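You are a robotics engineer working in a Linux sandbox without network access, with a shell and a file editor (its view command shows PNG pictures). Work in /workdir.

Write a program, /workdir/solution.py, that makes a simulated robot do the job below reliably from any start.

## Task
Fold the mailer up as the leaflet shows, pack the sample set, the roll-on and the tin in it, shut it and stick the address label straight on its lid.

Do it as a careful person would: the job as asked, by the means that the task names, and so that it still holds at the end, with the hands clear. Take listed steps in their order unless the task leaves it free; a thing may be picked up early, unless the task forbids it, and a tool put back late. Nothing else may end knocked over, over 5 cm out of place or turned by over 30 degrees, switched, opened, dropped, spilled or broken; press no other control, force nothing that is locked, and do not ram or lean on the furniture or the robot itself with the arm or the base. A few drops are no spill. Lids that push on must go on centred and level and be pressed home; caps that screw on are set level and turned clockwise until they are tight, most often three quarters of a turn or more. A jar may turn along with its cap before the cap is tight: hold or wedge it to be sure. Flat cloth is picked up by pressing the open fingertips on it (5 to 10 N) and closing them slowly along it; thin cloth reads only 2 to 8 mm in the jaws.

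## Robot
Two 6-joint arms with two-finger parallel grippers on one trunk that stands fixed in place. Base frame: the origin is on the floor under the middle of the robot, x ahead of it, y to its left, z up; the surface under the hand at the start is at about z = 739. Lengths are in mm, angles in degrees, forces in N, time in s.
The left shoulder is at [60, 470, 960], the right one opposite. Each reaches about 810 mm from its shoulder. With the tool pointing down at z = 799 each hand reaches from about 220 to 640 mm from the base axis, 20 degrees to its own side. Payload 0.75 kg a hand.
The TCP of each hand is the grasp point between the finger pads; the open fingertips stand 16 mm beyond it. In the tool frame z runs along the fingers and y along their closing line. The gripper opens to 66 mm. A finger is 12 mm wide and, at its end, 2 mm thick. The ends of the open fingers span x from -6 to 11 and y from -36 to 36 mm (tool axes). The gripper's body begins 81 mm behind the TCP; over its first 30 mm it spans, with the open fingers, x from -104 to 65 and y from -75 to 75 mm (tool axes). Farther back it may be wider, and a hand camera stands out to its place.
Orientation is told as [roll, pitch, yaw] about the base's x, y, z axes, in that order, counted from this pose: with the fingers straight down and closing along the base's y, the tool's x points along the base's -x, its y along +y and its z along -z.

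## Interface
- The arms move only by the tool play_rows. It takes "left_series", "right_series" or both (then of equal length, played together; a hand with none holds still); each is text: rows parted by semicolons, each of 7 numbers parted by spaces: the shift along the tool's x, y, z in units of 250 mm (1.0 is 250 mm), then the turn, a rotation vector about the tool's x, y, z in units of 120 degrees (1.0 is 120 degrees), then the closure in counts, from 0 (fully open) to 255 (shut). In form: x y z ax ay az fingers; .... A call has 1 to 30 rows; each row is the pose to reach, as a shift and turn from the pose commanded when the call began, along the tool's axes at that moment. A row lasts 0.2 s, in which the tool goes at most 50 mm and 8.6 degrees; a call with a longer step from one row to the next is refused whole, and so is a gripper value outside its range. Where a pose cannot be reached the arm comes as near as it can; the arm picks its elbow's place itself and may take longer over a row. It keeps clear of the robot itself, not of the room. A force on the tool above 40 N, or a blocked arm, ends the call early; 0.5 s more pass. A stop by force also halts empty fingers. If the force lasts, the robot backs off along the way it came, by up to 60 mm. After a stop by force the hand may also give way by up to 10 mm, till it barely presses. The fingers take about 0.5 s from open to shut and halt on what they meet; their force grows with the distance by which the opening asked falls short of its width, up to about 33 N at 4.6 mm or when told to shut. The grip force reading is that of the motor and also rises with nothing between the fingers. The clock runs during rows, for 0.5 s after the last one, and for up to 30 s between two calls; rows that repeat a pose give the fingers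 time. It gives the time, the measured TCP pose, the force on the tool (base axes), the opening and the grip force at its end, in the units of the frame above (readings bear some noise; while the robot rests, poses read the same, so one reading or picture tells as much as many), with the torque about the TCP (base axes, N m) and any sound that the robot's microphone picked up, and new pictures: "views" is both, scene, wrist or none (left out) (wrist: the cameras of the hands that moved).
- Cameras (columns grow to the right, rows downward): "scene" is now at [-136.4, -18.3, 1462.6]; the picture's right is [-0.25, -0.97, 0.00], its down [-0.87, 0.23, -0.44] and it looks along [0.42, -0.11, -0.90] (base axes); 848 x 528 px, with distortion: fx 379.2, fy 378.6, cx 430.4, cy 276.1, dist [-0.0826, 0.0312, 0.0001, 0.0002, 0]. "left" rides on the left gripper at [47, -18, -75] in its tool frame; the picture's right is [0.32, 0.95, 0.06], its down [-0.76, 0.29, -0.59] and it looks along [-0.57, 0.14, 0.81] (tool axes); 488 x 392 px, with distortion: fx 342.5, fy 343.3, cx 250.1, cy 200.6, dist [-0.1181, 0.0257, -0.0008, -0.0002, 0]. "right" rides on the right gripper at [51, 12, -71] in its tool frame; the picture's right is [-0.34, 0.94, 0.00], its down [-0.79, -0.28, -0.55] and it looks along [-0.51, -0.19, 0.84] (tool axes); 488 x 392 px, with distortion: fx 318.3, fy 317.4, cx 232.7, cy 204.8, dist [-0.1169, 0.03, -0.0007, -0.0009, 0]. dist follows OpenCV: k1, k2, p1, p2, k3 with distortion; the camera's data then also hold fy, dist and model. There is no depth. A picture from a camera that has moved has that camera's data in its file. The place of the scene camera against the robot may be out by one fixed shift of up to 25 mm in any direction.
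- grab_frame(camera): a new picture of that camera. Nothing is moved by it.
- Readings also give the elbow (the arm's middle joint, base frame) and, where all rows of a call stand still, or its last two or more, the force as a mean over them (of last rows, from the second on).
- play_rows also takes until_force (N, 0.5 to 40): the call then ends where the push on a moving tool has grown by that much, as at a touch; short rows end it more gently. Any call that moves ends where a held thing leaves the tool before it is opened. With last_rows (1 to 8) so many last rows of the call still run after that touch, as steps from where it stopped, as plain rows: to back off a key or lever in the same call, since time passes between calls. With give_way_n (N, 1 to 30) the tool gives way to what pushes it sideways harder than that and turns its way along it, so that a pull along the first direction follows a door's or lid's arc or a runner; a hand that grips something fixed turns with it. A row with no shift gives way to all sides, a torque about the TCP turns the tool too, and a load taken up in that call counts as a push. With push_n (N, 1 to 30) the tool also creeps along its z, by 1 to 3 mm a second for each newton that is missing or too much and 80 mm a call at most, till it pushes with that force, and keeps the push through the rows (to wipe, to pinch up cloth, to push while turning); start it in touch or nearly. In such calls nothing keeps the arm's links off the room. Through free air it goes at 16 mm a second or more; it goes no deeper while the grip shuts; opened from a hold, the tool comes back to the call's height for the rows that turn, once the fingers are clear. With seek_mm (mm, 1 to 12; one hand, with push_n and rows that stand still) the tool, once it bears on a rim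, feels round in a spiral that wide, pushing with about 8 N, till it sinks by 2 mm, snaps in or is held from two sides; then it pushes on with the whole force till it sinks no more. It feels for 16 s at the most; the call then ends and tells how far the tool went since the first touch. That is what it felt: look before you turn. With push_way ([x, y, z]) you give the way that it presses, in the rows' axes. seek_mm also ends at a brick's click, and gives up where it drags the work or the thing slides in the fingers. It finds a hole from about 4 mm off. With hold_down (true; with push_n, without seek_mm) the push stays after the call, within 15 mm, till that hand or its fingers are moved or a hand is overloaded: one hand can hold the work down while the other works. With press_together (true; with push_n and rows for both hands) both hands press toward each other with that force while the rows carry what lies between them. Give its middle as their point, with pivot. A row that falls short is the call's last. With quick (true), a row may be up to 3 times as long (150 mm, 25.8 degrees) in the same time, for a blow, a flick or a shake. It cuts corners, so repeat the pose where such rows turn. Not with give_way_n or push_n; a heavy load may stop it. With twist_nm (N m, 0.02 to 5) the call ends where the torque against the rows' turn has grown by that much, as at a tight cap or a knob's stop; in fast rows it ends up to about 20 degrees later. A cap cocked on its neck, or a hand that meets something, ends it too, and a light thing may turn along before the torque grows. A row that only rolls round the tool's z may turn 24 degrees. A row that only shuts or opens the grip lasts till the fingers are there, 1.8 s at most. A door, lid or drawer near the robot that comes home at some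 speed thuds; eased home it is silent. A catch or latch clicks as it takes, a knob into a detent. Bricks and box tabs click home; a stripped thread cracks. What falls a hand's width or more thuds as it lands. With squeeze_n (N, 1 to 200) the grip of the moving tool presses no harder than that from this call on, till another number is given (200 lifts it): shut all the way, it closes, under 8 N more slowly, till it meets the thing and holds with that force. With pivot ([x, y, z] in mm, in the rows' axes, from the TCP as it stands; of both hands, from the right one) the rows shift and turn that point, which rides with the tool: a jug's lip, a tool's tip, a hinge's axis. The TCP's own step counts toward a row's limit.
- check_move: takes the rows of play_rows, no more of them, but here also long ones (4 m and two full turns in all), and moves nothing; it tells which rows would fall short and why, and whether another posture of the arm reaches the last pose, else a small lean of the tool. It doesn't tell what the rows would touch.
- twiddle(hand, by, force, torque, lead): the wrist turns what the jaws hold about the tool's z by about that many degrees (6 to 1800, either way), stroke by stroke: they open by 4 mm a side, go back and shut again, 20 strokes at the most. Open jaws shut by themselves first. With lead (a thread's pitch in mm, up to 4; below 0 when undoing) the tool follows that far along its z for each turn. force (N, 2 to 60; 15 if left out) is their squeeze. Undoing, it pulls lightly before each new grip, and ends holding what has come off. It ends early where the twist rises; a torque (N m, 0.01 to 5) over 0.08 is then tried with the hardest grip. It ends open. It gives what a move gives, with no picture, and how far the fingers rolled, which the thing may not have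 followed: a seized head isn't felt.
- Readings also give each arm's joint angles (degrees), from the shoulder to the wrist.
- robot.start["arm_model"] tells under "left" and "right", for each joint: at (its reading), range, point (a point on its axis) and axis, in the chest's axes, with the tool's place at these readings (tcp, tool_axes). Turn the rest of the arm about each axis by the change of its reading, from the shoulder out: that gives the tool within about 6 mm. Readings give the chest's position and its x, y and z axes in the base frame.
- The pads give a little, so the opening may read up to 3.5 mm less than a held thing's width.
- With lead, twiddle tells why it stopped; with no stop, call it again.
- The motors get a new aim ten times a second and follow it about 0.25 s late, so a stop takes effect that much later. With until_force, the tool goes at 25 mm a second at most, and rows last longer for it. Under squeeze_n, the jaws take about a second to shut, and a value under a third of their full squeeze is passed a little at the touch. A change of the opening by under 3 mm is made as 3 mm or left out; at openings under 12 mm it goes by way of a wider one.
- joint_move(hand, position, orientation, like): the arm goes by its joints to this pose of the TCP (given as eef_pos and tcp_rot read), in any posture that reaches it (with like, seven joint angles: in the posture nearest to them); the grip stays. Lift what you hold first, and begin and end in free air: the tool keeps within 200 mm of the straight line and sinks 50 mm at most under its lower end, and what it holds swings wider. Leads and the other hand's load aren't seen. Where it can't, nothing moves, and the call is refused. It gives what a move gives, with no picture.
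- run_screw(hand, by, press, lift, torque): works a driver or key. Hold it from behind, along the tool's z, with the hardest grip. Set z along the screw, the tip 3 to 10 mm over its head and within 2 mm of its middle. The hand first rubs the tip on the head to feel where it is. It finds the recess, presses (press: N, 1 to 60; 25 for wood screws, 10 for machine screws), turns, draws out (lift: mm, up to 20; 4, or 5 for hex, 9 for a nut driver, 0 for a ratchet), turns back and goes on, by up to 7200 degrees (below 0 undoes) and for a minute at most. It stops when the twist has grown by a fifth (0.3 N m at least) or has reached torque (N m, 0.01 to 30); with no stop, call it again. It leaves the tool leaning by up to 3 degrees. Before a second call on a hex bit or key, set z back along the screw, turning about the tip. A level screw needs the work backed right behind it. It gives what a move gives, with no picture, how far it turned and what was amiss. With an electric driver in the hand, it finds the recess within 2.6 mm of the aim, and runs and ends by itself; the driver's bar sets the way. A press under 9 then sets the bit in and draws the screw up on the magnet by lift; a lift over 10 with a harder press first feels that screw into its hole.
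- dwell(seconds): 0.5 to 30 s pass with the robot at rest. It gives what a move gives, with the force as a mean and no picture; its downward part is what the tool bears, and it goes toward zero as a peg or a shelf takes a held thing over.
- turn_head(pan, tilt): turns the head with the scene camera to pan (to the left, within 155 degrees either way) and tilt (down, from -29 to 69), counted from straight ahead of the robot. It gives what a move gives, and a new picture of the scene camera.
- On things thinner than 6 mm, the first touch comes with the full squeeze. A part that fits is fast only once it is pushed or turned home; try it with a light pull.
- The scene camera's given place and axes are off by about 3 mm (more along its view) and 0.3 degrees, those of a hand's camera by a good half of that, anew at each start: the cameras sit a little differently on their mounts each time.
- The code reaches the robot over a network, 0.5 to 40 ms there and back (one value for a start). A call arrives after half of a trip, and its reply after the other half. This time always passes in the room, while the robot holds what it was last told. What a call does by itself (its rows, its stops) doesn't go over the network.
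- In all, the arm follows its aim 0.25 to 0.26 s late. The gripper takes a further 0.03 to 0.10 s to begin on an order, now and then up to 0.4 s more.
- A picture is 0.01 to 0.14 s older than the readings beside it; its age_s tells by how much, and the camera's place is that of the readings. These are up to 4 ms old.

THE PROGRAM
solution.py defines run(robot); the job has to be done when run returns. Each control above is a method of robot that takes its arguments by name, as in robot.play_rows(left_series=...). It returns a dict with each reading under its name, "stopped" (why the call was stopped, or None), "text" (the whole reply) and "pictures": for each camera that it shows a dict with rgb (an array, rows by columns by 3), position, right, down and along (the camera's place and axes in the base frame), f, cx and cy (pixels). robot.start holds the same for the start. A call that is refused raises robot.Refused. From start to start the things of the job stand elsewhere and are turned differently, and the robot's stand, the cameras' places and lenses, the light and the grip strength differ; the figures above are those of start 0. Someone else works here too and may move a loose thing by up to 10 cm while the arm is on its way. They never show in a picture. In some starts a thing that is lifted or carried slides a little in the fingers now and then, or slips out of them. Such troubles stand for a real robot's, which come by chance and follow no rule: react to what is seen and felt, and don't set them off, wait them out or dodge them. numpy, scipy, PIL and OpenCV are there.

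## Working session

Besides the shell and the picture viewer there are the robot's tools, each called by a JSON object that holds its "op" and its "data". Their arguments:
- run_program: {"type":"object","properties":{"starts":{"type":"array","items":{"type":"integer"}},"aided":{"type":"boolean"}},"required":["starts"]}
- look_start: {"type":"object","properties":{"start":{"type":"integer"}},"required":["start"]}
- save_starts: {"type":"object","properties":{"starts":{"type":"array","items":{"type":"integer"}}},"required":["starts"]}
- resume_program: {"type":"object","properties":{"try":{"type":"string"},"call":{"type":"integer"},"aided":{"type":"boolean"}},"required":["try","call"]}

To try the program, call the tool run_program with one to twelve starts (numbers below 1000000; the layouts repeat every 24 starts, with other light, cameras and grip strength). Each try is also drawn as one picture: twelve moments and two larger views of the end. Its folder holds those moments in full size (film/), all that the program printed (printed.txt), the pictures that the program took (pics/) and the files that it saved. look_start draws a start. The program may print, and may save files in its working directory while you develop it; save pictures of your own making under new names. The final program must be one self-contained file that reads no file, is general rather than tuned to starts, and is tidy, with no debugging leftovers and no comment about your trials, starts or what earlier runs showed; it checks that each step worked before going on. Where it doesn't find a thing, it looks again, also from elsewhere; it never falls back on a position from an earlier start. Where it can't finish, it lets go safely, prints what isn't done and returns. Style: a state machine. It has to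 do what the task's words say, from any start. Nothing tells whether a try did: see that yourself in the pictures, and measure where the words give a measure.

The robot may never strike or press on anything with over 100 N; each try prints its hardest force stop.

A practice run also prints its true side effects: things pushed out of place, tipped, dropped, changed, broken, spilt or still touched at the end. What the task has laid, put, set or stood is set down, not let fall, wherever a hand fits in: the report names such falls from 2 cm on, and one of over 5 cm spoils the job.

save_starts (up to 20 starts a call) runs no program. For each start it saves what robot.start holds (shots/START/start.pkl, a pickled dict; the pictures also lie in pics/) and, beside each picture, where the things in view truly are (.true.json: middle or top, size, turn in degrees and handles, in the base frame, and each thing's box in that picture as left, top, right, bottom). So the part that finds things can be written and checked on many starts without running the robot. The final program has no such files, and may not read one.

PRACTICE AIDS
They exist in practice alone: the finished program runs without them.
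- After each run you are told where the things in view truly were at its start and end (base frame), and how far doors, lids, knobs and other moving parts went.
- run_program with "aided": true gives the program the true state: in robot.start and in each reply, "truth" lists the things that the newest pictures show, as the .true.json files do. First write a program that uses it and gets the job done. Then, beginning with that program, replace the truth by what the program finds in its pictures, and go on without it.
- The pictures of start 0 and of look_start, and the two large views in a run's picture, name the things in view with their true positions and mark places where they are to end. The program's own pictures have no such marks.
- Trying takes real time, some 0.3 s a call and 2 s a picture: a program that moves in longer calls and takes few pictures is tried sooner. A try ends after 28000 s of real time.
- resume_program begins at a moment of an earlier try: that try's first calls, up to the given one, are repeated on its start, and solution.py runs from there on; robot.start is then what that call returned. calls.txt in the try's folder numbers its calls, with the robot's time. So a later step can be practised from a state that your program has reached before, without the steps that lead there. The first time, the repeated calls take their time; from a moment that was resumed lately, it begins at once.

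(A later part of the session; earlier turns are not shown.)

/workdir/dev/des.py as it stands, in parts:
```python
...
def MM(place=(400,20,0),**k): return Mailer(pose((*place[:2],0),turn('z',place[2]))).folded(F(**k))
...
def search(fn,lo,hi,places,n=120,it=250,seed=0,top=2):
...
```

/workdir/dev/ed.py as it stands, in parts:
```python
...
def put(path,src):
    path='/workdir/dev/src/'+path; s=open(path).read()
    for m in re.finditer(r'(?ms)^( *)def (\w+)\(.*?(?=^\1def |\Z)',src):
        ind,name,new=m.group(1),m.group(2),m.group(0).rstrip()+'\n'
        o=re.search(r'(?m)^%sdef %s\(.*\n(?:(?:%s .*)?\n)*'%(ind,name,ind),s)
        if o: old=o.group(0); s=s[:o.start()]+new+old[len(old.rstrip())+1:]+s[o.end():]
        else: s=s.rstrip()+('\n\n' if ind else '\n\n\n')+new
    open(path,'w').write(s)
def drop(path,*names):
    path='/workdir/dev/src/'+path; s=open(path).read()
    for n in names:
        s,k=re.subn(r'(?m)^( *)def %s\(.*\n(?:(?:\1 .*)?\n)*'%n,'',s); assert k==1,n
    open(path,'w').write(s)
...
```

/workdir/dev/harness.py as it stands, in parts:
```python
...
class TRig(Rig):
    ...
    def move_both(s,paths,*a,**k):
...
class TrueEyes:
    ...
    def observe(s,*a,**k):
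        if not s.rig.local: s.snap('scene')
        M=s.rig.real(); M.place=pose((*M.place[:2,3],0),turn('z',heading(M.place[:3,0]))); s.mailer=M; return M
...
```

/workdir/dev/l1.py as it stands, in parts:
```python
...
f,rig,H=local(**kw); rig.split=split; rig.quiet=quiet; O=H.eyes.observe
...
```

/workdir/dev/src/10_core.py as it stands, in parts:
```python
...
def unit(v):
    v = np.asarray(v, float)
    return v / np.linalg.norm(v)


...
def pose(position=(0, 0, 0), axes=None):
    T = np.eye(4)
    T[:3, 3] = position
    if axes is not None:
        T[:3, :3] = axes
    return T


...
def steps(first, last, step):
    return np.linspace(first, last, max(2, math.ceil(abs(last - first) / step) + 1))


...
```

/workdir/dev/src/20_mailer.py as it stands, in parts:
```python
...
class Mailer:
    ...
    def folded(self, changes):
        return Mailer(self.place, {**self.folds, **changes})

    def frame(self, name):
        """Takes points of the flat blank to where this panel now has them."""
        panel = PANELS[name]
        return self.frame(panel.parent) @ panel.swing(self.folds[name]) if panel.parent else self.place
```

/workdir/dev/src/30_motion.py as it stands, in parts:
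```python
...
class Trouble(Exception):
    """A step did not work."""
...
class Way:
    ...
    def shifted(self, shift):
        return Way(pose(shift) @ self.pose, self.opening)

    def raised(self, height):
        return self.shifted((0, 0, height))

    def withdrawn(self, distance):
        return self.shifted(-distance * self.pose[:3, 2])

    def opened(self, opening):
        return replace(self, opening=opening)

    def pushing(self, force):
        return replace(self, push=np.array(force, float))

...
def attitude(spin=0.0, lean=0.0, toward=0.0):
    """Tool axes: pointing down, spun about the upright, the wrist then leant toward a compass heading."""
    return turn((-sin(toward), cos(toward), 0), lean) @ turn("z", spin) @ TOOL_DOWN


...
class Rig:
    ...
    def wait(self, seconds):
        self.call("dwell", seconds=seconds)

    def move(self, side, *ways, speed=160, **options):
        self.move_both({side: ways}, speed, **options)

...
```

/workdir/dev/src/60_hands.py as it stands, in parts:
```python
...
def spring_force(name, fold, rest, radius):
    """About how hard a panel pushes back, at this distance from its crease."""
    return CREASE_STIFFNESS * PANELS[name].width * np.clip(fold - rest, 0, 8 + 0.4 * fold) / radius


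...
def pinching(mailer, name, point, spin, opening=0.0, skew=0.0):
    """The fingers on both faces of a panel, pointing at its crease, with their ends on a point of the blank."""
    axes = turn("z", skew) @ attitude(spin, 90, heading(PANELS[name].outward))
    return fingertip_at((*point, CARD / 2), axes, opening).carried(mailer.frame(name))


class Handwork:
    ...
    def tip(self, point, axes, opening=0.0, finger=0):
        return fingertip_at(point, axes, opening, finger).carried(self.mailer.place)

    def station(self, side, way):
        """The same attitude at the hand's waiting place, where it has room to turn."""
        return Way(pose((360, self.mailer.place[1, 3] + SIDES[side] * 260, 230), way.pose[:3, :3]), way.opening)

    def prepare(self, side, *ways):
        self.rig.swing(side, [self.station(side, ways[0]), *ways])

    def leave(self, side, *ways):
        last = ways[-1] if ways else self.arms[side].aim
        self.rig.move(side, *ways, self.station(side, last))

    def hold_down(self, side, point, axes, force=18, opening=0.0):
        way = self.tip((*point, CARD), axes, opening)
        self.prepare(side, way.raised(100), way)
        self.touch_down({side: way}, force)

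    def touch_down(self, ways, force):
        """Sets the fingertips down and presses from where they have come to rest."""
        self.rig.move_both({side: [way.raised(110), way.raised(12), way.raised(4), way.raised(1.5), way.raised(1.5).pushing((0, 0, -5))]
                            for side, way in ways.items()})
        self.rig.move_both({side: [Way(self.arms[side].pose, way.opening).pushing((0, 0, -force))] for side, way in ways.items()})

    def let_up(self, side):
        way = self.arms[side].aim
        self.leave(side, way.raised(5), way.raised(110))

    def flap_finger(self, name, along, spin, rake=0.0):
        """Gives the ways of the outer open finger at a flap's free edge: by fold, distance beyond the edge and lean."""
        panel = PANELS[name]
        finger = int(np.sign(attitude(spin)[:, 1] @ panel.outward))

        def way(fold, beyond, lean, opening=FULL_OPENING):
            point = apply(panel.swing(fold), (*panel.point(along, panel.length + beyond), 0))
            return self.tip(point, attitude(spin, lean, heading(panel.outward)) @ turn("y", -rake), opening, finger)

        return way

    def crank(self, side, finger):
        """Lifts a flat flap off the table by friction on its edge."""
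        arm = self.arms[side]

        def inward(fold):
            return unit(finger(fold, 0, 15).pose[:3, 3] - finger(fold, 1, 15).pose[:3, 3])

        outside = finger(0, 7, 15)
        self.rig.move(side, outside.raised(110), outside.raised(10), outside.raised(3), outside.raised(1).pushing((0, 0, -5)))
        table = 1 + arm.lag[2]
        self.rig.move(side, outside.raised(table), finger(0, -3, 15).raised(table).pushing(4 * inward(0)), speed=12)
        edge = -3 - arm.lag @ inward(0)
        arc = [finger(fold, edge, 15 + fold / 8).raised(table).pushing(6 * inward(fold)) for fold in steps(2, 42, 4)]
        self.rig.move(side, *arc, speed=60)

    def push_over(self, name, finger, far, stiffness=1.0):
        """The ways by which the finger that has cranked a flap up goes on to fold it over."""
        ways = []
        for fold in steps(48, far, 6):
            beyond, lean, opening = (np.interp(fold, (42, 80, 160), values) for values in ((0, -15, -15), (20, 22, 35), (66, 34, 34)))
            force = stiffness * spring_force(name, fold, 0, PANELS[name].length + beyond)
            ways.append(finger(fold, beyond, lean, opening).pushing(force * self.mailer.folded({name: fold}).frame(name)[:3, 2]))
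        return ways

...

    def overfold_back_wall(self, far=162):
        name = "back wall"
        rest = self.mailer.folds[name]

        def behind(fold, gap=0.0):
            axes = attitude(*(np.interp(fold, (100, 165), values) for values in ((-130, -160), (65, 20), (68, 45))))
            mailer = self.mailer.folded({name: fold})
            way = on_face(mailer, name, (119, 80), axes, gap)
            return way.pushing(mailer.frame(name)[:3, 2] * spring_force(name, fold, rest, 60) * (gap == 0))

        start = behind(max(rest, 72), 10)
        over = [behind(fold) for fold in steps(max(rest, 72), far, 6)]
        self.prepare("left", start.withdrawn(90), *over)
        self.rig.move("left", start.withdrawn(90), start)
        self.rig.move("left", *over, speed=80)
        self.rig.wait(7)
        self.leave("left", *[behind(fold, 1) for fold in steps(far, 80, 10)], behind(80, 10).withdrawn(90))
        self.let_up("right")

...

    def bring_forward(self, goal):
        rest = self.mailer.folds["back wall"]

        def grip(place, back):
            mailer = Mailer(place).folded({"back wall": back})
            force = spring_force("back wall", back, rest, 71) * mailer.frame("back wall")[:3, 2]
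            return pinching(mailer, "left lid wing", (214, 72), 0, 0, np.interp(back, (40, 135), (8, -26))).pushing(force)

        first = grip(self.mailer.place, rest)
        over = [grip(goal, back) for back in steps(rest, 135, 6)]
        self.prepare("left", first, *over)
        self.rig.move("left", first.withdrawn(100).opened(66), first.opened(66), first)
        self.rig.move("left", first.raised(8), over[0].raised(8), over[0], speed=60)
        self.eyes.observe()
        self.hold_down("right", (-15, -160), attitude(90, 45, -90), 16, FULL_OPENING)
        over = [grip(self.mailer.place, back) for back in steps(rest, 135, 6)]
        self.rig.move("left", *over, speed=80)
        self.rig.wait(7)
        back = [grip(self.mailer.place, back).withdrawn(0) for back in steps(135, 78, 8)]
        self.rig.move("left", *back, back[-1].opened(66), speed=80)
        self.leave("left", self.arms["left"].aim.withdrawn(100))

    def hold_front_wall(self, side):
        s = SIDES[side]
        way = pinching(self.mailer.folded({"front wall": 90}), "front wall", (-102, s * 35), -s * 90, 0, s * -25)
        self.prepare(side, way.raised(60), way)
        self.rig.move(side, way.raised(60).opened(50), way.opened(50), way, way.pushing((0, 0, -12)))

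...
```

```bash
cd /workdir/dev; cat sim.py; cat l1.py; cat des.py; cat d2.py; cat exp.py; cat loader.py; cat ed.py
```

```text
# my own rough physics stand-in, for designing motions (development only)
from S import *
import mujoco, pickle, copy
from scipy.spatial import ConvexHull
ST=pickle.load(open('/workdir/shots/0/start.pkl','rb')); TZ=739.0
def boxv(x0,x1,y0,y1,z0,z1): return [(x,y,z) for x in (x0,x1) for y in (y0,y1) for z in (z0,z1)]
FING=[(x,y,16) for x in (-6,6) for y in (0,2)]+[(-14,0,-12),(13,0,-12)]+[(-29,y,-50) for y in (5,21)]+[(24,y,-48) for y in (5,25)]+[(x,y,-75) for x in (-20,15) for y in (6,25)]
def hand(s): return {'rail':boxv(-22,17,-75,75,-97,-73),'rail2':boxv(-36,0,-50,50,-97,-85),'motor':boxv(-40,10,-22,22,-135,-97),'d405':boxv(-117,-40,-23,23,-135,-95),'cam':boxv(38,68,-s*13-15,-s*13+15,-95,-70),'wrist':boxv(-30,30,-30,30,-220,-135)}
def S_(v): return ' '.join('%.6f'%x for x in np.ravel(v))
def quat(R): return S_(Rotation.from_matrix(R).as_quat()[[3,0,1,2]])
def short(n): return ''.join(w[0] for w in n.split()) if ' ' in n else n
class Fake:
    class Refused(Exception): pass
    def __init__(s,place=(315,-80,0),folds={},spring=1.0,kc=2.4e-5,mu=.5,mut=.5,muf=1.0,items=(),feeder=(440,-350,0),neg=-1,err=0,seed=0):
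        s.kin={h:Kinematics(ST,h) for h in SIDES}; s.arm={h:Arm(ST,h) for h in SIDES}; s.spring=spring; s.G={}; meshes=[]; acts=[]; rng=np.random.default_rng(seed)
        def geom(name,v,col,extra=''):
            v=np.array(v,float); s.G[name]=(v,col); meshes.append(f'<mesh name="{name}" vertex="{S_(v/1000)}"/>')
            return f'<geom name="{name}" type="mesh" mesh="{name}" {extra}/>'
        w=f'<geom name="table" type="plane" size="2 2 .1" friction="{mut}" contype="1" conaffinity="0"/>'
        w+=geom('deck',boxv(-100,183,-400,400,20,94),(70,70,70),'contype="1" conaffinity="0"')+geom('leaflet',[(645+z*.4+d,y,z) for z in (0,250) for y in (-300,150) for d in (0,5)],(200,220,230),'contype="1" conaffinity="0"')
        w+=geom('feeder',apply(pose((*feeder[:2],0),turn('z',feeder[2])),boxv(-58,58,-55,55,0,73)),(50,50,50),'contype="1" conaffinity="0"')
        for h,k in s.kin.items():
            bit=2 if h=='left' else 4; ct=f'contype="{bit}" conaffinity="{15-bit}" mass="0.01" friction="{muf} .005" condim="4"'; b=''
            e=rng.normal(0,err,3)*(1,1,.6)
            for j in range(6):
                kp=57.3/Arm.GIVE[j]
                b+=f'<body name="{h}{j}" gravcomp="1" pos="{S_((vec(0,0,-TZ)+e)/1000*(j==0))}"><inertial pos="{S_(k.points[j]/1000)}" mass=".05" diaginertia="1e-4 1e-4 1e-4"/><joint name="{h}{j}" pos="{S_(k.points[j]/1000)}" axis="{S_(k.axes[j])}" ref="{k.at[j]}" damping="{kp*.07}" armature="{kp*.001}" frictionloss="1" solimpfriction=".999 .9999 .001"/>'
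                acts.append(f'<position name="{h}{j}" joint="{h}{j}" kp="{kp}"/>')
                if j==2:
                    d=unit(k.points[4]-k.points[2]); n=np.cross(d,k.axes[2]); b+=geom(h[0].upper()+'.fore',[p+a*22*k.axes[2]+c*22*n for p in (k.points[2],k.points[4]) for a in (1,-1) for c in (1,-1)],(90,90,90),ct)
            b+=f'<body name="{h}tool" gravcomp="1" pos="{S_(k.tool[:3,3]/1000)}" quat="{quat(k.tool[:3,:3])}">'
            for n,v in hand(SIDES[h]).items(): b+=geom(h[0].upper()+'.'+n,v,(130,100,80) if h=='left' else (80,120,90),ct)
            for f in (1,-1):
                b+=f'<body gravcomp="1"><joint name="{h}f{f}" type="slide" axis="0 {f} 0" damping="300" armature="1" range="0 .033" solreflimit=".003 1"/>'+geom(h[0].upper()+'.f'+'+-'[f<0],np.array(FING)*(1,f,1),(170,130,100) if h=='left' else (100,160,110),ct)+'</body>'
                acts.append(f'<position name="{h}f{f}" joint="{h}f{f}" kp="14300" forcerange="-33 33"/>')
            w+=b+'</body>'*7
        def body(n):
            p=PANELS[n]; o=p.outline.copy()
            if 'inner' in n: o[:,1]=np.clip(o[:,1],-244.8,244.8)
            if p.parent:
                d=(o-p.hinge[:2])@p.outward[:2]; o+=np.outer(np.maximum(0,1.5-d),p.outward[:2])
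            for c,pc in PANELS.items():
                if pc.parent==n: d=(o-pc.hinge[:2])@pc.outward[:2]; o-=np.outer(np.maximum(0,d+(1.5 if 'wall top' in n else 0)),pc.outward[:2])
            a=cv2.contourArea(p.outline.astype(np.float32)); t=np.cross(p.outward,(0,0,1)); L=np.ptp(p.outline@t[:2])
            j=f'<joint name="{n}" pos="{S_(p.hinge/1000)}" axis="{S_(t)}" stiffness="{kc*L*57.3}" damping="{kc*L*57.3*.04}" armature="2e-5" range="{neg} 178" solreflimit=".01 1"/>' if p.parent else '<freejoint name="floor"/>'
            return f'<body name="{n}">'+j+geom(short(n),[(x,y,z) for x,y in o for z in (0,3)],(170,150,240),f'contype="8" conaffinity="15" mass="{a*4.5e-7}" friction="{mu}"')+''.join(body(c) for c,pc in PANELS.items() if pc.parent==n)+'</body>'
        w+=body('floor')
        for n,(x,y,a),(l,b,hh) in items:
            v=boxv(-l/2,l/2,-b/2,b/2,0,hh) if l!=b else [(l/2*cos(t),l/2*sin(t),z) for t in range(0,360,15) for z in (0,hh)]
            w+=f'<body name="{n}" pos="{x/1000} {y/1000} .0031" euler="0 0 {a}"><freejoint/>'+geom(n,v,(90,200,200),'contype="8" conaffinity="15" mass=".04" friction=".5"')+'</body>'
        eq=''.join(f'<joint joint1="{h}f1" joint2="{h}f-1" solref=".004 1"/>' for h in SIDES)+''.join(f'<joint name="{h}{n}" joint1="{h} {n}" polycoef="1.5708 0 0 0 0" active="false" solref=".004 1" solimp=".99 .999 .001"/>' for h in SIDES for n in ('outer wall','wall top','inner wall'))
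        s.m=m=mujoco.MjModel.from_xml_string(f'<mujoco><option timestep=".001" integrator="implicitfast" cone="elliptic" impratio="10" noslip_iterations="2"/><default><geom solref=".003 1" solimp=".98 .995 .001"/></default><asset>{"".join(meshes)}</asset><worldbody>{w}</worldbody><equality>{eq}</equality><actuator>{"".join(acts)}</actuator></mujoco>')
        s.d=d=mujoco.MjData(m); s.N=[n for n in PANELS if n!='floor']; s.ja=np.array([m.joint(n).qposadr[0] for n in s.N])
        d.joint('floor').qpos=[place[0]/1000,place[1]/1000,0,cos(place[2]/2),0,0,sin(place[2]/2)]
        s.rest=np.array([folds.get(n,0.) for n in s.N],float); d.qpos[s.ja]=np.radians(s.rest)
        s.qa={h:np.array([m.joint(f'{h}{j}').qposadr[0] for j in range(6)]) for h in SIDES}; s.qc={}; s.op={h:66. for h in SIDES}; s.cmd={}
        for h in SIDES: s.qc[h]=vec(40,5,95,0,80,40); d.qpos[s.qa[h]]=np.radians(s.qc[h]); d.joint(h+'f1').qpos=d.joint(h+'f-1').qpos=.033; s.cmd[h]=s.kin[h].forward(s.qc[h])[0]
        s.touch={}; s.film=[]; s.sound=''; s.qlog={h:[] for h in SIDES}; s.run({},.5); s.start={**{k:ST[k] for k in ('arm_model','chest position','chest axes')},**s.reply()}
    def run(s,goal,T):
        m,d=s.m,s.d; n=max(1,round(T/.02)); q0=dict(s.qc); lead={}
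        for h in SIDES:
            lead[h],fr=s.arm[h].lead(goal.get(h,s.qc[h]),np.zeros(3)); m.dof_frictionloss[s.qa[h]]=fr/Arm.GIVE*.9; s.qlog[h].append(s.qc[h])
        for i in range(n):
            for k,h in enumerate(SIDES):
                if h in goal: s.qc[h]=q0[h]+(goal[h]-q0[h])*(i+1)/n
                d.ctrl[k*8:k*8+6]=np.radians(s.qc[h]-lead[h]); d.ctrl[k*8+6:k*8+8]=s.op[h]/2000 if s.op[h]>0 else -.003
            A=np.degrees(d.qpos[s.ja]); e=A-s.rest; sg=np.sign(e); back=np.maximum(s.rest*sg,0)
            s.rest+=sg*np.maximum(0,abs(e)-s.spring*(15+.8*back))*.2; e=A-s.rest
            s.rest+=sg*np.maximum(0,abs(e)-s.spring*(17+.47*back))*.02/4; m.qpos_spring[s.ja]=np.radians(s.rest)
            M=Mailer(np.eye(4),dict(zip(s.N,A)))
            for h,sg in SIDES.items():
                if M.folds[h+' inner wall']>60 and not d.eq_active[m.equality(h+'wall top').id] and np.linalg.norm(apply(M.frame(h+' inner wall'),(0,sg*246,1.5))-(0,sg*91.5,2.5))<2.5:
                    for n_ in ('outer wall','wall top','inner wall'): d.eq_active[m.equality(h+n_).id]=1
                    s.sound='click'
            mujoco.mj_step(m,d,20); f=np.zeros(6); now={}
            for ci in range(d.ncon):
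                c=d.contact[ci]; a,b=sorted((m.geom(c.geom1).name,m.geom(c.geom2).name))
                if '.' in a or {a,b}&{'deck','leaflet','feeder'}: mujoco.mj_contactForce(m,d,ci,f); now[a+':'+b]=now.get(a+':'+b,0)+f[0]
            for k,v in now.items(): s.touch[k]=max(s.touch.get(k,0),v)
            if i%10==9: s.film.append((d.time,d.qpos.copy()))
    def force(s,h):
        F=np.zeros(3); f=np.zeros(6)
        for ci in range(s.d.ncon):
            c=s.d.contact[ci]
            for g,sg in ((c.geom1,-1),(c.geom2,1)):
                if s.m.geom(g).name.startswith(h[0].upper()+'.'): mujoco.mj_contactForce(s.m,s.d,ci,f); F+=sg*f[:3]@c.frame.reshape(3,3)
        return F
    def mailer(s):
        q=s.d.joint('floor').qpos; return Mailer(pose(q[:3]*1000,Rotation.from_quat(q[[4,5,6,3]]).as_matrix()),{'floor':0,**dict(zip(s.N,np.degrees(s.d.qpos[s.ja])))})
    def reply(s,stopped=None):
        r={'time_s':round(s.d.time,1),'stopped':stopped,'text':s.sound}; s.sound=''
        for h in SIDES:
            q=np.degrees(s.d.qpos[s.qa[h]]); T=s.kin[h].forward(q)[0]
            r.update({h+'_eef_pos':T[:3,3],h+'_tcp_rot':Rotation.from_matrix(T[:3,:3]@TOOL_DOWN).as_euler('xyz',degrees=True),h+'_joint angles':np.insert(q,2,0),h+'_force':s.force(h),h+'_opening':float(s.d.joint(h+'f1').qpos[0]+s.d.joint(h+'f-1').qpos[0])*1000})
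        return r
    def play_rows(s,squeeze_n=None,**kw):
        rows={h:np.array([r.split() for r in kw[h+'_series'].split(';')],float) for h in SIDES if h+'_series' in kw}; c0=dict(s.cmd)
        for h in rows:
            if squeeze_n: k=8*(h=='right')+6; s.m.actuator_forcerange[k:k+2,0]=-min(33,squeeze_n)
        for i in range(len(next(iter(rows.values())))):
            g={}; T=.2
            for h,r in rows.items():
                c=c0[h]@pose(r[i,:3]*250,from_rotvec(r[i,3:6]*120)); dd,da=gap(c,s.cmd[h]); assert dd<50.1 and da<8.61,(dd,da); s.cmd[h]=c
                g[h]=s.kin[h].solve(c,s.qc[h])[0]; op=66*(1-r[i,6]/255); T=max(T,abs(g[h]-s.qc[h]).max()/90,abs(op-s.op[h])/110*(dd<.1)); s.op[h]=op
            s.run(g,T)
            if any(np.linalg.norm(s.force(h))>33 for h in rows):
                for h in rows: s.qc[h]=np.degrees(s.d.qpos[s.qa[h]]); s.cmd[h]=s.kin[h].forward(s.qc[h])[0]
                return s.reply('force')
        s.run({},.5); return s.reply()
    def joint_move(s,hand,position,orientation,like):
        c=pose(position,Rotation.from_euler('xyz',orientation,degrees=True).as_matrix()@TOOL_DOWN); q=s.kin[hand].solve(c,np.delete(like,2))[0]; s.cmd[hand]=c
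        s.run({hand:q},max(.4,abs(q-s.qc[hand]).max()/60)); s.run({},.5); return s.reply()
    def dwell(s,seconds): s.run({},seconds); return s.reply()
    def turn_head(s,**k): return s.reply()
    def draw(s,qpos,az=180,el=35,size=(400,300),scale=.7,centre=None):
        d=mujoco.MjData(s.m); d.qpos[:]=qpos; mujoco.mj_kinematics(s.m,d); W,H=size
        c=d.body('floor').xpos*1000+(0,0,70) if centre is None else d.body('floor').xpos*1000+centre; f=-vec(cos(az)*cos(el),sin(az)*cos(el),sin(el)); r=vec(-sin(az),cos(az),0); V=np.array([r,np.cross(f,r),f])
        im=np.full((H,W,3),235,np.uint8); zb=np.full((H,W),1e9); ids=np.zeros((H,W),np.int32); yy,xx=np.mgrid[:H,:W]
        for gi,(n,(v,col)) in enumerate(s.G.items()):
            if n in('deck','leaflet') and el<60 and abs(f[0])>.5 and (f[0]>0)==(n=='deck'): continue
            b=d.body(s.m.geom(n).bodyid[0]); p=((v@b.xmat.reshape(3,3).T+b.xpos*1000)-c)@V.T*scale+(W/2,H/2,0); hull=ConvexHull(p)
            for t,e in zip(hull.simplices,hull.equations):
                if e[2]>-.02: continue
                x0,y0=np.maximum(np.floor(p[t,:2].min(0)).astype(int),0); x1,y1=np.minimum(np.ceil(p[t,:2].max(0)).astype(int)+1,(W,H))
                if x1<=x0 or y1<=y0: continue
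                M=np.zeros((y1-y0,x1-x0),np.uint8); cv2.fillConvexPoly(M,((p[t,:2]-(x0,y0))*16).astype(np.int32),1,shift=4); sl=np.s_[y0:y1,x0:x1]
                z=np.clip(-(e[0]*xx[sl]+e[1]*yy[sl]+e[3])/e[2],p[t,2].min(),p[t,2].max()); k=(M>0)&(z<zb[sl]); zb[sl][k]=z[k]; im[sl][k]=np.array(col)*(.65+.35*abs(e[:3]@unit((.4,.6,.7)))); ids[sl][k]=gi+1
        im[(ids!=np.roll(ids,1,0))|(ids!=np.roll(ids,1,1))]//=2
        return im
    def sheet(s,times,views=((180,35),),cols=4,**kw):
        ims=[]
        for t in times:
            tt,q=min(s.film,key=lambda f:abs(f[0]-t))
            for az,el in views: im=s.draw(q,az,el,**kw); cv2.putText(im,'%.1f'%tt,(3,14),0,.5,(0,0,0)); im[0]=im[:,0]=0; ims.append(im)
        while len(ims)%cols: ims.append(ims[0]*0)
        cv2.imwrite('/workdir/pics/m.png',np.vstack([np.hstack(ims[i:i+cols]) for i in range(0,len(ims),cols)]))
def show(M):
    P=M.place; return '(%.0f %.0f %.0f y%.1f t%.0f) '%(*P[:3,3],heading(P[:3,0]),np.degrees(np.arccos(min(1,P[2,2]))))+' '.join('%s:%.0f'%(short(n),a) for n,a in M.folds.items() if abs(a)>1.5)
# usage: l1.py "kwargs" "code" [sheet args]
from harness import *
def F(**k):
    return {n:k[short(n)] for n in PANELS if short(n) in k}
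W=dict(fw=95,bw=95); E=dict(W,fw=90.5,bw=90.5,lfe=82,lbe=82,rfe=82,rbe=82)
L=dict(E,lfe=90,lbe=90,low=90,lwt=90,liw=90); B=dict(L,rfe=90,rbe=90,row=90,rwt=90,riw=90)
kw=dict(place=(400,20,0)); kw.update(eval('dict(%s)'%sys.argv[1])); split=kw.pop('split',0); quiet=kw.pop('quiet',0)
f,rig,H=local(**kw); rig.split=split; rig.quiet=quiet; O=H.eyes.observe
try: exec(sys.argv[2])
except Trouble as e: print('\nTROUBLE',e)
print('\nEND %.0fs'%f.d.time,show(f.mailer()),end=''); qrange(f); print()
if quiet: print(' '.join('%s=%.0f'%kv for kv in f.touch.items()))
if len(sys.argv)>3: T=lambda a,b,n=8:np.linspace(a,b,n); eval('f.sheet(%s)'%sys.argv[3])
# search attitudes for clearance and joint room (development only)
from clr import *
from scipy.optimize import minimize
_,RIG,H0=local(); ARM=RIG.arms
def F(**k): return {n:k[short(n)] for n in PANELS if short(n) in k}
def MM(place=(400,20,0),**k): return Mailer(pose((*place[:2],0),turn('z',place[2]))).folded(F(**k))
WALLS=dict(fw=92,bw=92); EARS=dict(fw=90,bw=90,lfe=85,lbe=85,rfe=85,rbe=85); LEFT=dict(EARS,low=90,lwt=90,liw=90); BOX=dict(LEFT,row=90,rwt=90,riw=90)
def clear(h,w,M,other=None,floor=17):
    P=cloud(M); Q=np.vstack([DECK]+([other] if other is not None else [])); p=apply(inverse(w.pose),P); q=apply(inverse(w.pose),Q); o={}
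    p=p[(abs(p[:,1])<110)&(p[:,2]<20)]; q=q[(abs(q[:,1])<120)]
    d=lambda x,e:(x@e[:,:3].T+e[:,3]).max(1).min(initial=99)
    for n,(v,e) in PARTS[h].items(): o[n+'/card']=d(p,e); o[n+'/hard']=d(q,e)-8; o[n+'/table']=apply(w.pose,v)[:,2].min()-floor
    for f in (1,-1):
        e=FI[f][1]; s=(0,f*w.opening/2,0); x=p[p[:,2]<0]-s; o['f%d/card'%f]=d(x[x[:,1]*f>2],e)*2+10; o['f%d/hard'%f]=d(q-s,e)-8
    n=min(o,key=o.get); return o[n],n
def room(h,ways,seeds=((0,50,0),(0,50,120),(0,50,-120),(0,-40,0),(0,-40,120),(0,-40,-120))):
    a=ARM[h]; best=(-999,None,None)
    for s in seeds:
        q=vec(45,35,85,*s); r=30; Q=[]
        for i,w in enumerate(ways):
            q0=q; q,m=a.angles_for(w.pose,q); lo,hi=a.joints.range.T; Q.append(q); r=min(r,(q-lo).min()-m/3,(hi-q).min()-m/3,abs(q[4])-5,(100-abs(q-q0).max()) if i else 99)
            if r<best[0]: break
        if r>best[0]: best=(r,np.array(Q),s)
    return best
def judge(fn,x,places,seeds=None):
    worst=(99,''); tot=0
    for k,pl in enumerate(places):
        for h,seq,other in fn(pl,*x):
            r=room(h,[w for w,_ in seq],*([[seeds[h]]] if seeds else [])); c=[(r[0],h+' joints '+str(pl))]
            if k==0:
                for i,(w,M) in enumerate(seq): v,n=clear(h,w,M,other); c.append((v,f'{h} {n} @{i}'))
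            worst=min(worst,*c); tot+=sum(np.exp(-max(v,-200)/5) for v,_ in c)
    return -5*np.log(tot),worst
def search(fn,lo,hi,places,n=120,it=250,seed=0,top=2):
    rng=np.random.default_rng(seed); lo,hi=vec(*lo),vec(*hi); C=sorted(((judge(fn,x,places[:1])[0],tuple(x)) for x in rng.uniform(lo,hi,(n,len(lo)))),reverse=True)
    for _,x in C[:top]:
        x=np.array(x); seeds={h:tuple(room(h,[w for w,_ in seq])[1][0][3:]) for h,seq,_ in fn(places[0],*x)}; s=judge(fn,x,places,seeds)[0]; sg=.12
        for i in range(it):
            y=np.clip(x+rng.normal(0,sg,len(x))*np.minimum(hi-lo,120)*(rng.random(len(x))<.6),lo,hi); t=judge(fn,y,places,seeds)[0]
            if t>s: x,s=y,t; sg=min(sg*1.4,.25)
            else: sg=max(sg*.95,.02)
        report(fn,x.round(),places)
def report(fn,x,places):
    s,w=judge(fn,x,places); print(iv(x),'soft %.0f worst %.0f %s'%(s,*w))
    for h,seq,o in fn(places[0],*x): r=room(h,[w for w,_ in seq]); print('   ',h,iv(r[1][0]),'>',iv(r[1][-1]),' '.join('%.0f:%s'%clear(h,w,M,o) for w,M in seq))
from des import *
PL=[(295,-70,0),(300,-140,-10),(285,0,10)]
def lift(pl,sp,k0,k1,b0,b1):
    seq=[]
    for w in (0,25,50,75,100):
        M=MM(pl,bw=w,lbe=np.interp(w,(0,100),(b0,b1))); seq.append((pinching(M,'left back ear',(95,125),180*(sp>0),0,np.interp(w,(0,100),(k0,k1*0+k0))),M))
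    return [('left',seq,None)]
search(lift,(-100,-45,-1,40,10),(100,20,1,60,60),PL,n=100,it=120,top=3)
rig=TRig(robot); start0(rig); rig.call('turn_head',pan=0,tilt=55); H=Handwork(rig,TrueEyes(rig)); O=H.eyes.observe; rig.quiet=True
side='right'; arm=rig.arms[side]
def log(t):
    H.eyes.snap(side); print(rig.n,t,'push',iv(arm.aim.push),'tip',apply(arm.pose,(0,0,16)),'F',iv(arm.force),'box',rig.truth['mailer']['centre'][:2],rig.truth['mailer']['yaw'])
for N,d in ((12,vec(.85,-.53,0)),(24,vec(-.85,.53,0)),(24,vec(.53,.85,0))):
    w=H.tip((30,-40,3),attitude(180 if 0 else 90)); H.prepare(side,w); rig.move(side,w.raised(100),w.raised(8)); log('free')
    rig.move(side,w.raised(4),w.raised(1.5),w.raised(1.5).pushing((0,0,-5))); log('touch'); h=Way(arm.pose)
    for F in (0,3,6,9,0): rig.move(side,h.pushing(vec(0,0,-N)+F*d)); log('')
    rig.move(side,Way(arm.pose)); log('unload'); rig.move(side,arm.aim.raised(8)); log('up'); rig.move(side,arm.aim.raised(100)); O()
import sys, traceback, shutil
sys.path.insert(0,'/workdir/dev')
def run(robot):
    env={'robot':robot}
    out=open('out.txt','w',buffering=1); old=sys.stdout; sys.stdout=out
    src=open('/workdir/dev/exp.py').read(); open('exp.py','w').write(src)
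    import build; open('built.py','w').write(build.text())
    try: exec(compile('from harness import *\n'+src,'exp','exec'),env)
    except Exception: traceback.print_exc(file=out)
    sys.stdout=old; out.close()
# helper: replace a def (function or method) in a source file by name, or append to the last class
import re,textwrap
def put(path,src):
    path='/workdir/dev/src/'+path; s=open(path).read()
    for m in re.finditer(r'(?ms)^( *)def (\w+)\(.*?(?=^\1def |\Z)',src):
        ind,name,new=m.group(1),m.group(2),m.group(0).rstrip()+'\n'
        o=re.search(r'(?m)^%sdef %s\(.*\n(?:(?:%s .*)?\n)*'%(ind,name,ind),s)
        if o: old=o.group(0); s=s[:o.start()]+new+old[len(old.rstrip())+1:]+s[o.end():]
        else: s=s.rstrip()+('\n\n' if ind else '\n\n\n')+new
    open(path,'w').write(s)
def drop(path,*names):
    path='/workdir/dev/src/'+path; s=open(path).read()
    for n in names:
        s,k=re.subn(r'(?m)^( *)def %s\(.*\n(?:(?:\1 .*)?\n)*'%n,'',s); assert k==1,n
    open(path,'w').write(s)
def sub(path,*pairs):
    path='/workdir/dev/src/'+path; s=open(path).read()
    for a,b in zip(pairs[::2],pairs[1::2]): assert a in s,a; s=s.replace(a,b)
    open(path,'w').write(s)
```

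View /workdir/start0/pics/000_scene.png

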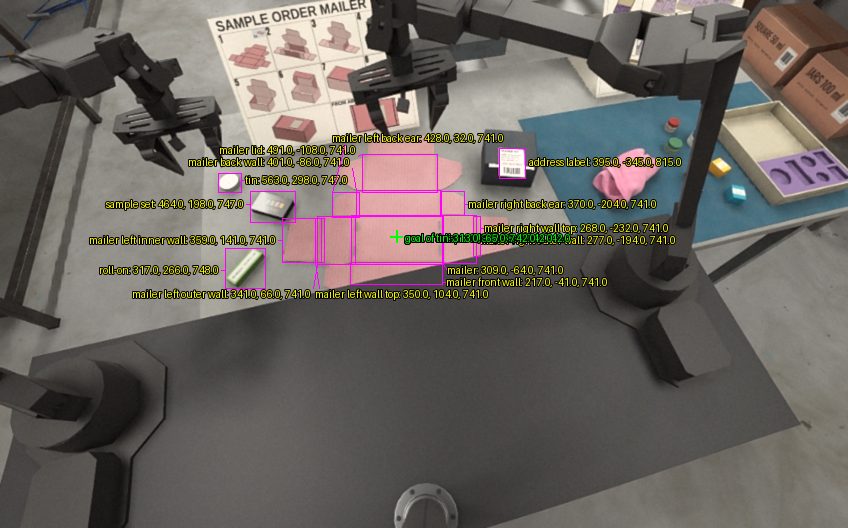

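```bash
cd /workdir; cat runs/017_start0/exp.py; cat runs/017_start0/out.txt | cut -c1-200 | head -60; cat dev/clr.py; cat dev/mont.py
```

```text
rig=resume(robot,'015_start0',16); H=Handwork(rig,TrueEyes(rig)); O=H.eyes.observe
H.eyes.mailer=Mailer(pose((305,-59,0),turn('z',-3)))
def test(side,name,along,spin,rake,F,hold=None,lean0=15,gain=1/8,far=42):
    arm=rig.arms[side]; other=rig.arms[OTHER[side]]; rig.quiet=True
    if hold:
        H.leave(side,arm.aim.raised(100)); H.leave(other.side,other.aim.raised(100)); H.hold_down(other.side,hold,attitude(0,20,SIDES[other.side]*110)); O()
    finger=H.flap_finger(name,along,spin,rake)
    def inward(fold): return unit(finger(fold, 0, 15).pose[:3, 3] - finger(fold, 1, 15).pose[:3, 3])
    if hold:
        outside = finger(0, 7, lean0); H.prepare(side,outside)
        rig.move(side, outside.raised(110), outside.raised(10), outside.raised(3), outside.raised(1).pushing((0, 0, -4))); table = 1 + arm.lag[2]
        rig.move(side, outside.raised(table), finger(0, -3, lean0).raised(table).pushing(4 * inward(0)), speed=12)
    shift=arm.pose[:3,3]-finger(0,0,lean0).pose[:3,3]; h=other.aim
    arc=[finger(f,0,lean0+f*gain).shifted(shift).pushing(F*inward(f)) for f in steps(0,far,4)]
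    rig.move_both({side:arc,other.side:[h.pushing(h.push-w.push*(.7,.7,0)) for w in arc]},speed=80); O(); H.eyes.snap(side)
    print('\n',name,F,'shift',shift,'fold',rig.truth['mailer '+name]['now'],'lag',arm.lag,show(H.mailer),end='')
    rig.move_both({side:[finger(far,12,25)],other.side:[h]})
for a in [('left','left lid wing',198,0,6,10),('left','left back ear',88,0,0,10,(88,0)),('left','left inner wall',0,0,0,10,(0,60)),
          ('right','right inner wall',-10,0,0,10,(-10,0)),('right','right back ear',88,0,0,10,(88,20))]:
    try: test(*a)
    except Trouble as e: print(e)
O(); print(show(H.mailer))

 left lid wing 10 shift [0.4 0.2 0.3] fold 40.6 lag [-2.5 -0.4 -1.4] (303 -60 0 y-3.0 t0) llw:40
 left back ear 10 shift [-1.2 -1.8 -0.4] fold 0.0 lag [-18.7 -10.6  -4.2] (292 -67 0 y-3.0 t0) llw:16
 left inner wall 10 shift [-1.  -2.9  0.2] fold 1.0 lag [-7.5 -7.7 -0.9] (287 -80 0 y-3.0 t0) llw:16
 right inner wall 10 shift [-2.2 -6.8 -0.1] fold -0.0 lag [-3.5  4.3 -0.5] (281 -90 0 y-3.0 t0) llw:16
 right back ear 10 shift [0.2 1.1 0.1] fold 0.6 lag [-8.7  8.9 -2.1] (275 -76 0 y-3.0 t0) llw:16(275 -76 0 y-3.0 t0) llw:16
from harness import *
import sim, itertools
from scipy.spatial import ConvexHull
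def eq(v): return np.unique(ConvexHull(np.array(v,float)).equations.round(4),axis=0)
PARTS={h:{n:(np.array(v,float),eq(v)) for n,v in sim.hand(s).items()} for h,s in SIDES.items()}
FI={f:(np.array(sim.FING,float)*(1,f,1),eq(np.array(sim.FING)*(1,f,1))) for f in (1,-1)}
def psamp(o,st=6):
    g=np.mgrid[o[:,0].min():o[:,0].max():st*2,o[:,1].min():o[:,1].max():st*2].reshape(2,-1).T
    p=[q for q in g if cv2.pointPolygonTest(o.astype(np.float32),tuple(q),False)>0]
    for a,b in zip(o,np.roll(o,-1,0)): p+=list(np.linspace(a,b,int(np.linalg.norm(b-a)/st)+2))
    return np.column_stack([p,np.full(len(p),1.5)])
PS={n:psamp(p.outline) for n,p in PANELS.items()}
DECK=np.array([(x,y,z) for x,z in ((183,20),(183,45),(183,70),(183,94),(160,94),(130,94),(100,94)) for y in range(-400,400,8)],float)
def cloud(M,names=None,skip=()): return np.vstack([apply(M.frame(n),PS[n]) for n in (names or PANELS) if n not in skip])
def hcloud(h,w):
    P=[]
    for v,_ in list(PARTS[h].values())+[(FI[f][0]+(0,f*w.opening/2,0),0) for f in (1,-1)]:
        for a,b in itertools.combinations(v,2): P+=list(np.linspace(a,b,5))
    return apply(w.pose,np.unique(np.round(P),axis=0))
def dist(h,w,P,fingers=True,tipfree=0):
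    p=apply(inverse(w.pose),P); o={}
    for n,(v,e) in PARTS[h].items(): o[n]=min((p@e[:,:3].T+e[:,3]).max(1).min(),apply(w.pose,v)[:,2].min())
    if fingers:
        for f in (1,-1):
            e=FI[f][1]; q=p[p[:,2]<16-tipfree] if tipfree else p
            if len(q): o['f%d'%f]=((q-(0,f*w.opening/2,0))@e[:,:3].T+e[:,3]).max(1).min()
    n=min(o,key=o.get); return round(o[n]),n
def posture(arm,ways):
    try: q=arm.posture_for(ways)
    except Trouble: return None
    Q=[]
    for w in in_rows({'left':ways},{'left':ways[0]},400,20)['left']: q=arm.angles_for(w.pose,q)[0]; Q.append(q)
    Q=np.array(Q); return iv(Q[0])+' > '+iv(Q[-1])+' |j5|%.0f j2 %.0f'%(abs(Q[:,4]).min(),Q[:,1].max())
import sys, cv2, numpy as np, os
# usage: mont.py cols width files...
cols=int(sys.argv[1]); w=int(sys.argv[2]); ims=[]
for f in sys.argv[3:]:
    crop=None
    if '@' in f: f,c=f.split('@'); crop=[int(x) for x in c.split(',')]
    a=cv2.imread(f)
    if crop is None and os.environ.get('CROP') and a.shape[1]>700: crop=[int(x) for x in os.environ['CROP'].split(',')]
    if crop: a=a[crop[1]:crop[3],crop[0]:crop[2]]
    a=cv2.resize(a,(w,int(a.shape[0]*w/a.shape[1])),interpolation=cv2.INTER_AREA if w<a.shape[1] else cv2.INTER_CUBIC)
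    cv2.putText(a,os.path.basename(f)[:-4],(3,14),0,0.5,(0,255,255),1); ims.append(a)
h=max(a.shape[0] for a in ims)
ims=[np.pad(a,((0,h-a.shape[0]),(0,0),(0,0))) for a in ims]
while len(ims)%cols: ims.append(ims[0]*0)
cv2.imwrite('/workdir/pics/m.png',np.vstack([np.hstack(ims[i:i+cols]) for i in range(0,len(ims),cols)]))
```

```bash
cd /workdir
cd dev; cat > d2.py <<'E'
from des import *
PL=[(300,-70,0),(300,-140,-10),(290,0,10)]
def lift(pl,sp,k0,k1,b0,b1):
    seq=[]
    for w in (0,22,45,68,90):
        M=MM(pl,bw=w,liw=15,lbe=np.interp(w,(0,90),(b0,b1))); seq.append((pinching(M,'left back ear',(97,125),180*(sp>0),0,np.interp(w,(0,90),(k0,k1+k0))),M))
    M=MM((400,pl[1]+90,0),bw=w,liw=15,lbe=b1); seq.append((pinching(M,'left back ear',(97,125),180*(sp>0),0,k1+k0),M))
    return [('left',seq,None)]
for sp in (-1,1):
  search(lift,(sp*50,-60,-1,40,20),(sp*50+1,0,0,62,60),PL,n=60,it=100,top=1)
  search(lift,(sp*50,-60,-30,40,20),(sp*50+1,0,0,62,60),PL,n=60,it=100,top=1)
E
time python3 d2.py
```

```text
-49,-20,-1,40,20 soft -16 worst -11 left joints (300, -140, -10)
    left 33,52,82,-115,-60,161 > 23,43,118,-55,-57,17 -5:rail/table 11:rail/table 19:rail/table 10:cam/table -10:cam/table -10:cam/table
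-50,-12,-30,49,20 soft 4 worst 6 left joints (300, -140, -10)
    left 37,46,87,58,49,-9 > 28,34,114,102,31,-135 20:rail/table 26:rail/table 33:rail/table 26:cam/card 16:d405/card 16:d405/card
50,-25,-1,44,39 soft -37 worst -34 left d405/table @4
    left 33,55,74,-122,-66,-10 > 35,38,126,-19,-48,-174 2:rail/table 30:rail/table 30:d405/card 3:d405/card -34:d405/table -34:d405/table
50,-11,-30,40,20 soft -7 worst -0 left cam/card @4
    left 34,47,92,73,49,154 > 28,34,114,104,32,42 0:rail/table 9:rail/table 21:rail/table 8:d405/table -0:cam/card -0:cam/card
real	1m18.923s
user	1m4.074s
sys	0m0.386s
```

```bash
cd /workdir/dev; cp src/60_hands.py old_hands3.py; python3 - <<'E'
from ed import *
drop('60_hands.py','push_over','overfold_back_wall','bring_forward','hold_front_wall')
put('60_hands.py','''
    def hold_down(self, side, point, axes, force=18, opening=0.0):
        way = self.tip((*point, CARD), axes, opening)
        self.prepare(side, way.raised(100), way)
        self.touch_down({side: way}, force)

    def crank(self, fingers, far=44, force=10, lean=12):
        """Lifts flat flaps off the table by friction on their free edges, and lets them spring back."""
        def inward(finger, fold):
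            return unit(finger(fold, 0, lean).pose[:3, 3] - finger(fold, 1, lean).pose[:3, 3])

        def each(path, speed):
            self.rig.move_both({side: path(finger, self.arms[side]) for side, finger in fingers.items()}, speed)

        def down(finger, arm):
            way = finger(0, 7, lean)
            return [way.raised(110), way.raised(10), way.raised(3), way.raised(1).pushing((0, 0, -4))]

        def up_to_edge(finger, arm):
            table = 1 + arm.lag[2]
            return [finger(0, 7, lean).raised(table), finger(0, -3, lean).raised(table).pushing(4 * inward(finger, 0))]

        def arc(finger, arm):
            shift = arm.pose[:3, 3] - finger(0, 0, lean).pose[:3, 3]
            return [finger(fold, 0, lean).shifted(shift).pushing(force * inward(finger, fold)) for fold in (0, 0, *steps(0, far, 9))]

        each(down, 160)
        each(up_to_edge, 15)
        each(arc, 100)
        self.eyes.observe()
        each(lambda finger, arm: [finger(far, 12, lean), finger(25, 14, lean)], 100)

    def crank_pair(self, part, along):
        fingers = {side: self.flap_finger(f"{side} {part}", along, 0) for side in SIDES}
        for side, finger in fingers.items():
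            self.prepare(side, finger(0, 7, 12))
        self.crank(fingers)
        self.rig.move_both({side: [arm.aim.raised(80), self.station(side, arm.aim)] for side, arm in self.arms.items()})

    def ear_grip(self, mailer, back):
        """The left hand's hold on the back ear, which swivels between the fingers as the back wall rises."""
        ear, skew = (np.interp(back, (0, 90), values) for values in ((62, 40), (-5, -62)))
        return pinching(mailer.folded({"back wall": back, "left back ear": ear}), "left back ear", (100, 126), 0, 0, skew)

    def lift_back_wall(self, shift):
        self.hold_down("right", (-22, -50), attitude(-90), 14)
        mailer = self.eyes.observe()

        def grip(back):
            force = spring_force("back wall", back, 0, 50) * mailer.folded({"back wall": back}).frame("back wall")[:3, 2]
            return self.ear_grip(mailer, back).pushing(force)

        finger = self.flap_finger("left back ear", 98, 0)
        under = [finger(*values) for values in ((8, 14, 40), (5, 6, 40), (5, -7, 40), (17, -14, 40), (32, -20, 40), (58, -24, 30))]
        lift = [grip(back) for back in steps(0, 88, 6)]
        self.prepare("left", under[0], *lift)
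        self.rig.move("left", under[0].raised(90), under[0])
        self.rig.move("left", *under, lift[0].opened(8), lift[0], speed=50, squeeze_n=14)
        self.rig.move("left", *lift, speed=80)
        holder = self.arms["right"].aim
        drag = 2.5 * unit(shift)
        self.rig.move_both({"left": [lift[-1], lift[-1].shifted(shift).pushing(lift[-1].push)],
                            "right": [holder.pushing((0, 0, -8)), holder.shifted(shift).pushing(drag - lift[-1].push + (0, 0, -8))]}, speed=40)
        self.rig.wait(3)
        back = [self.ear_grip(mailer, back).shifted(shift) for back in steps(88, 52, 9)]
        self.rig.move("left", *back, back[-1].opened(24), speed=80, squeeze_n=200)
        self.leave("left", self.arms["left"].aim.withdrawn(50))
        self.let_up("right")

    def fold_front_wall(self, far=152):
        name = "front wall"
        self.hold_down("left", (35, 50), attitude(0), 26, FULL_OPENING)
        self.eyes.observe()
        finger = self.flap_finger(name, 40, -90, -12)
        self.prepare("right", finger(0, 7, 12))
        self.crank({"right": finger}, 55)
        rest = self.eyes.observe().folds[name]
        if rest < 8:
            raise Trouble("the front wall did not come up")
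        finger = self.flap_finger(name, -55, -90, -20)

        def over(fold):
            beyond, lean = (np.interp(fold, (rest - 6, rest + 25, 80, 160), values) for values in ((-1, -6, -12, -12), (13, 15, 20, 35)))
            force = spring_force(name, fold, 0, 71 + beyond) * self.mailer.folded({name: max(fold, 60)}).frame(name)[:3, 2]
            return finger(fold, beyond, lean, np.interp(fold, (60, 110), (66, 20))).pushing(force)

        self.rig.move("right", finger(rest + 10, 14, 13), finger(rest - 8, 8, 13))
        self.rig.move("right", *map(over, steps(rest - 8, far, 6)), speed=80)
        self.rig.wait(7)
        back = [finger(fold, -12, 25, 20) for fold in steps(far, 85, 10)]
        self.leave("right", *back, back[-1].raised(60))
        self.let_up("left")
''')
E
python3 l1.py "place=(300,-70,0)" "H.crank_pair('inner wall',0); O(); H.crank_pair('back ear',88); O(); H.lift_back_wall(vec(100,80,0)); O(); H.fold_front_wall()" "T(45,125,12),views=((230,30),)"
```

```text
1 1s prepare:52 (300 -70 -0 y-0.0 t0) |   q 39,6,99,10,66,35
2 2s prepare:52  |   q 18,-4,114,12,67,14
3 5s each:90  | L.f+:table=16 R.f-:table=18  [L lag -1,1,-1 F -1,3,16 o66] [R lag -2,-1,-1 F -1,-4,18 o66]
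4 6s each:90 (300 -71 -0 y0.0 t0) low:1 lwt:-1 liw:-1 row:1 rwt:-1 riw:-1 | L.f+:liw=8 R.f-:riw=8  [L lag 0,1,0 F 0,7,4 o66] [R lag 0,-2,0 F -1,-7,5 o66]
5 8s each:90 (299 -70 -0 y0.0 t0) low:0 lwt:12 liw:30 row:0 rwt:12 riw:31 | L.f+:liw=17 R.f-:riw=15  [L lag -1,1,-1 F 2,7,5 o66] [R lag -1,0,0 F 2,-8,6 o66]
6 10s each:90 (299 -70 -0 y0.1 t0) lwt:0 liw:8 rwt:0 riw:8 | L.f+:liw=6 R.f-:riw=6  [L lag 0,1,-1 F 0,0,0 o66] [R lag 0,0,0 F 0,0,0 o66]
7 11s crank_pair:241  |   [L lag 0,0,1 F 0,0,0 o66] [R lag 0,0,0 F 0,0,0 o66]
8 12s prepare:52  |   q 38,7,100,10,66,35
9 13s prepare:52  |   q 18,-5,114,12,67,14
10 16s each:90  | L.f+:table=17 R.f-:table=17  [L lag -1,1,-1 F -1,3,17 o66] [R lag -2,-1,-1 F -1,-2,13 o66]
11 18s each:90 (299 -70 0 y0.1 t0) | L.f+:lbe=11 R.f-:rbe=7  [L lag -2,3,0 F -1,7,3 o66] [R lag 1,-3,1 F -1,-7,6 o66]
12 20s each:90 (298 -70 -0 y0.4 t0) lbe:39 rbe:43 | L.f+:table=10 R.f-:rbe=12  [L lag -2,4,-4 F -1,8,5 o66] [R lag -1,1,-1 F 1,-6,4 o66]
13 21s each:90 (298 -71 -0 y0.4 t0) lbe:13 rbe:16 | L.f+:lbe=8 R.f-:rbe=4  [L lag 0,0,1 F 0,0,0 o66] [R lag 0,0,-1 F 0,0,0 o66]
14 23s crank_pair:241  |   [L lag 0,0,0 F 0,0,0 o66] [R lag 0,0,0 F 0,0,0 o66]
15 25s prepare:52  |   q 25,-3,111,0,72,114
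16 29s touch_down:65  | R.f+:floor=12 R.f-:floor=11  [R lag -1,-1,-2 F 0,0,19 o-0]
17 30s touch_down:67  |   [R lag 0,0,0 F 0,-1,20 o-0]
18 31s prepare:52  |   q 27,2,115,46,53,2
19 33s lift_back_wall:138 (298 -70 -0 y0.4 t0) fw:1 |   [L lag -1,1,-2 F 0,0,0 o66]
20 36s lift_back_wall:139 lbe:62 | L.f+:lbe=16 L.f-:lbe=16  [L lag -2,-1,-1 F -3,2,2 o3]
21 40s lift_back_wall:140 (294 -69 -0 y1.2 t0) bw:49 lid:-1 lbe:66 row:1 | L.f+:lbe=30  [L lag 3,-3,6 F 1,4,9 o14]
22 41s lift_back_wall:143 (318 -44 -0 y-2.1 t0) fw:0 bw:51 lbe:58 row:0 | R.f+:floor=30  STOPPED force [L lag 0,0,0 F 2,-2,1 o14] [R lag 0,0,0 F -15,-8,29 o-0]
TROUBLE the move was stopped: force

END 41s (318 -44 -0 y-2.1 t0) bw:51 liw:8 lbe:58 riw:8 rbe:16
 left [ 27.   1.  75. -11.  15. -19.] [ 59.  45. 118.  69.  80.  45.] min|j5| 15.0
 right [18. -7. 93. -0. 22.  2.] [ 59.  39. 138.  29.  80. 148.] min|j5| 22.0
```

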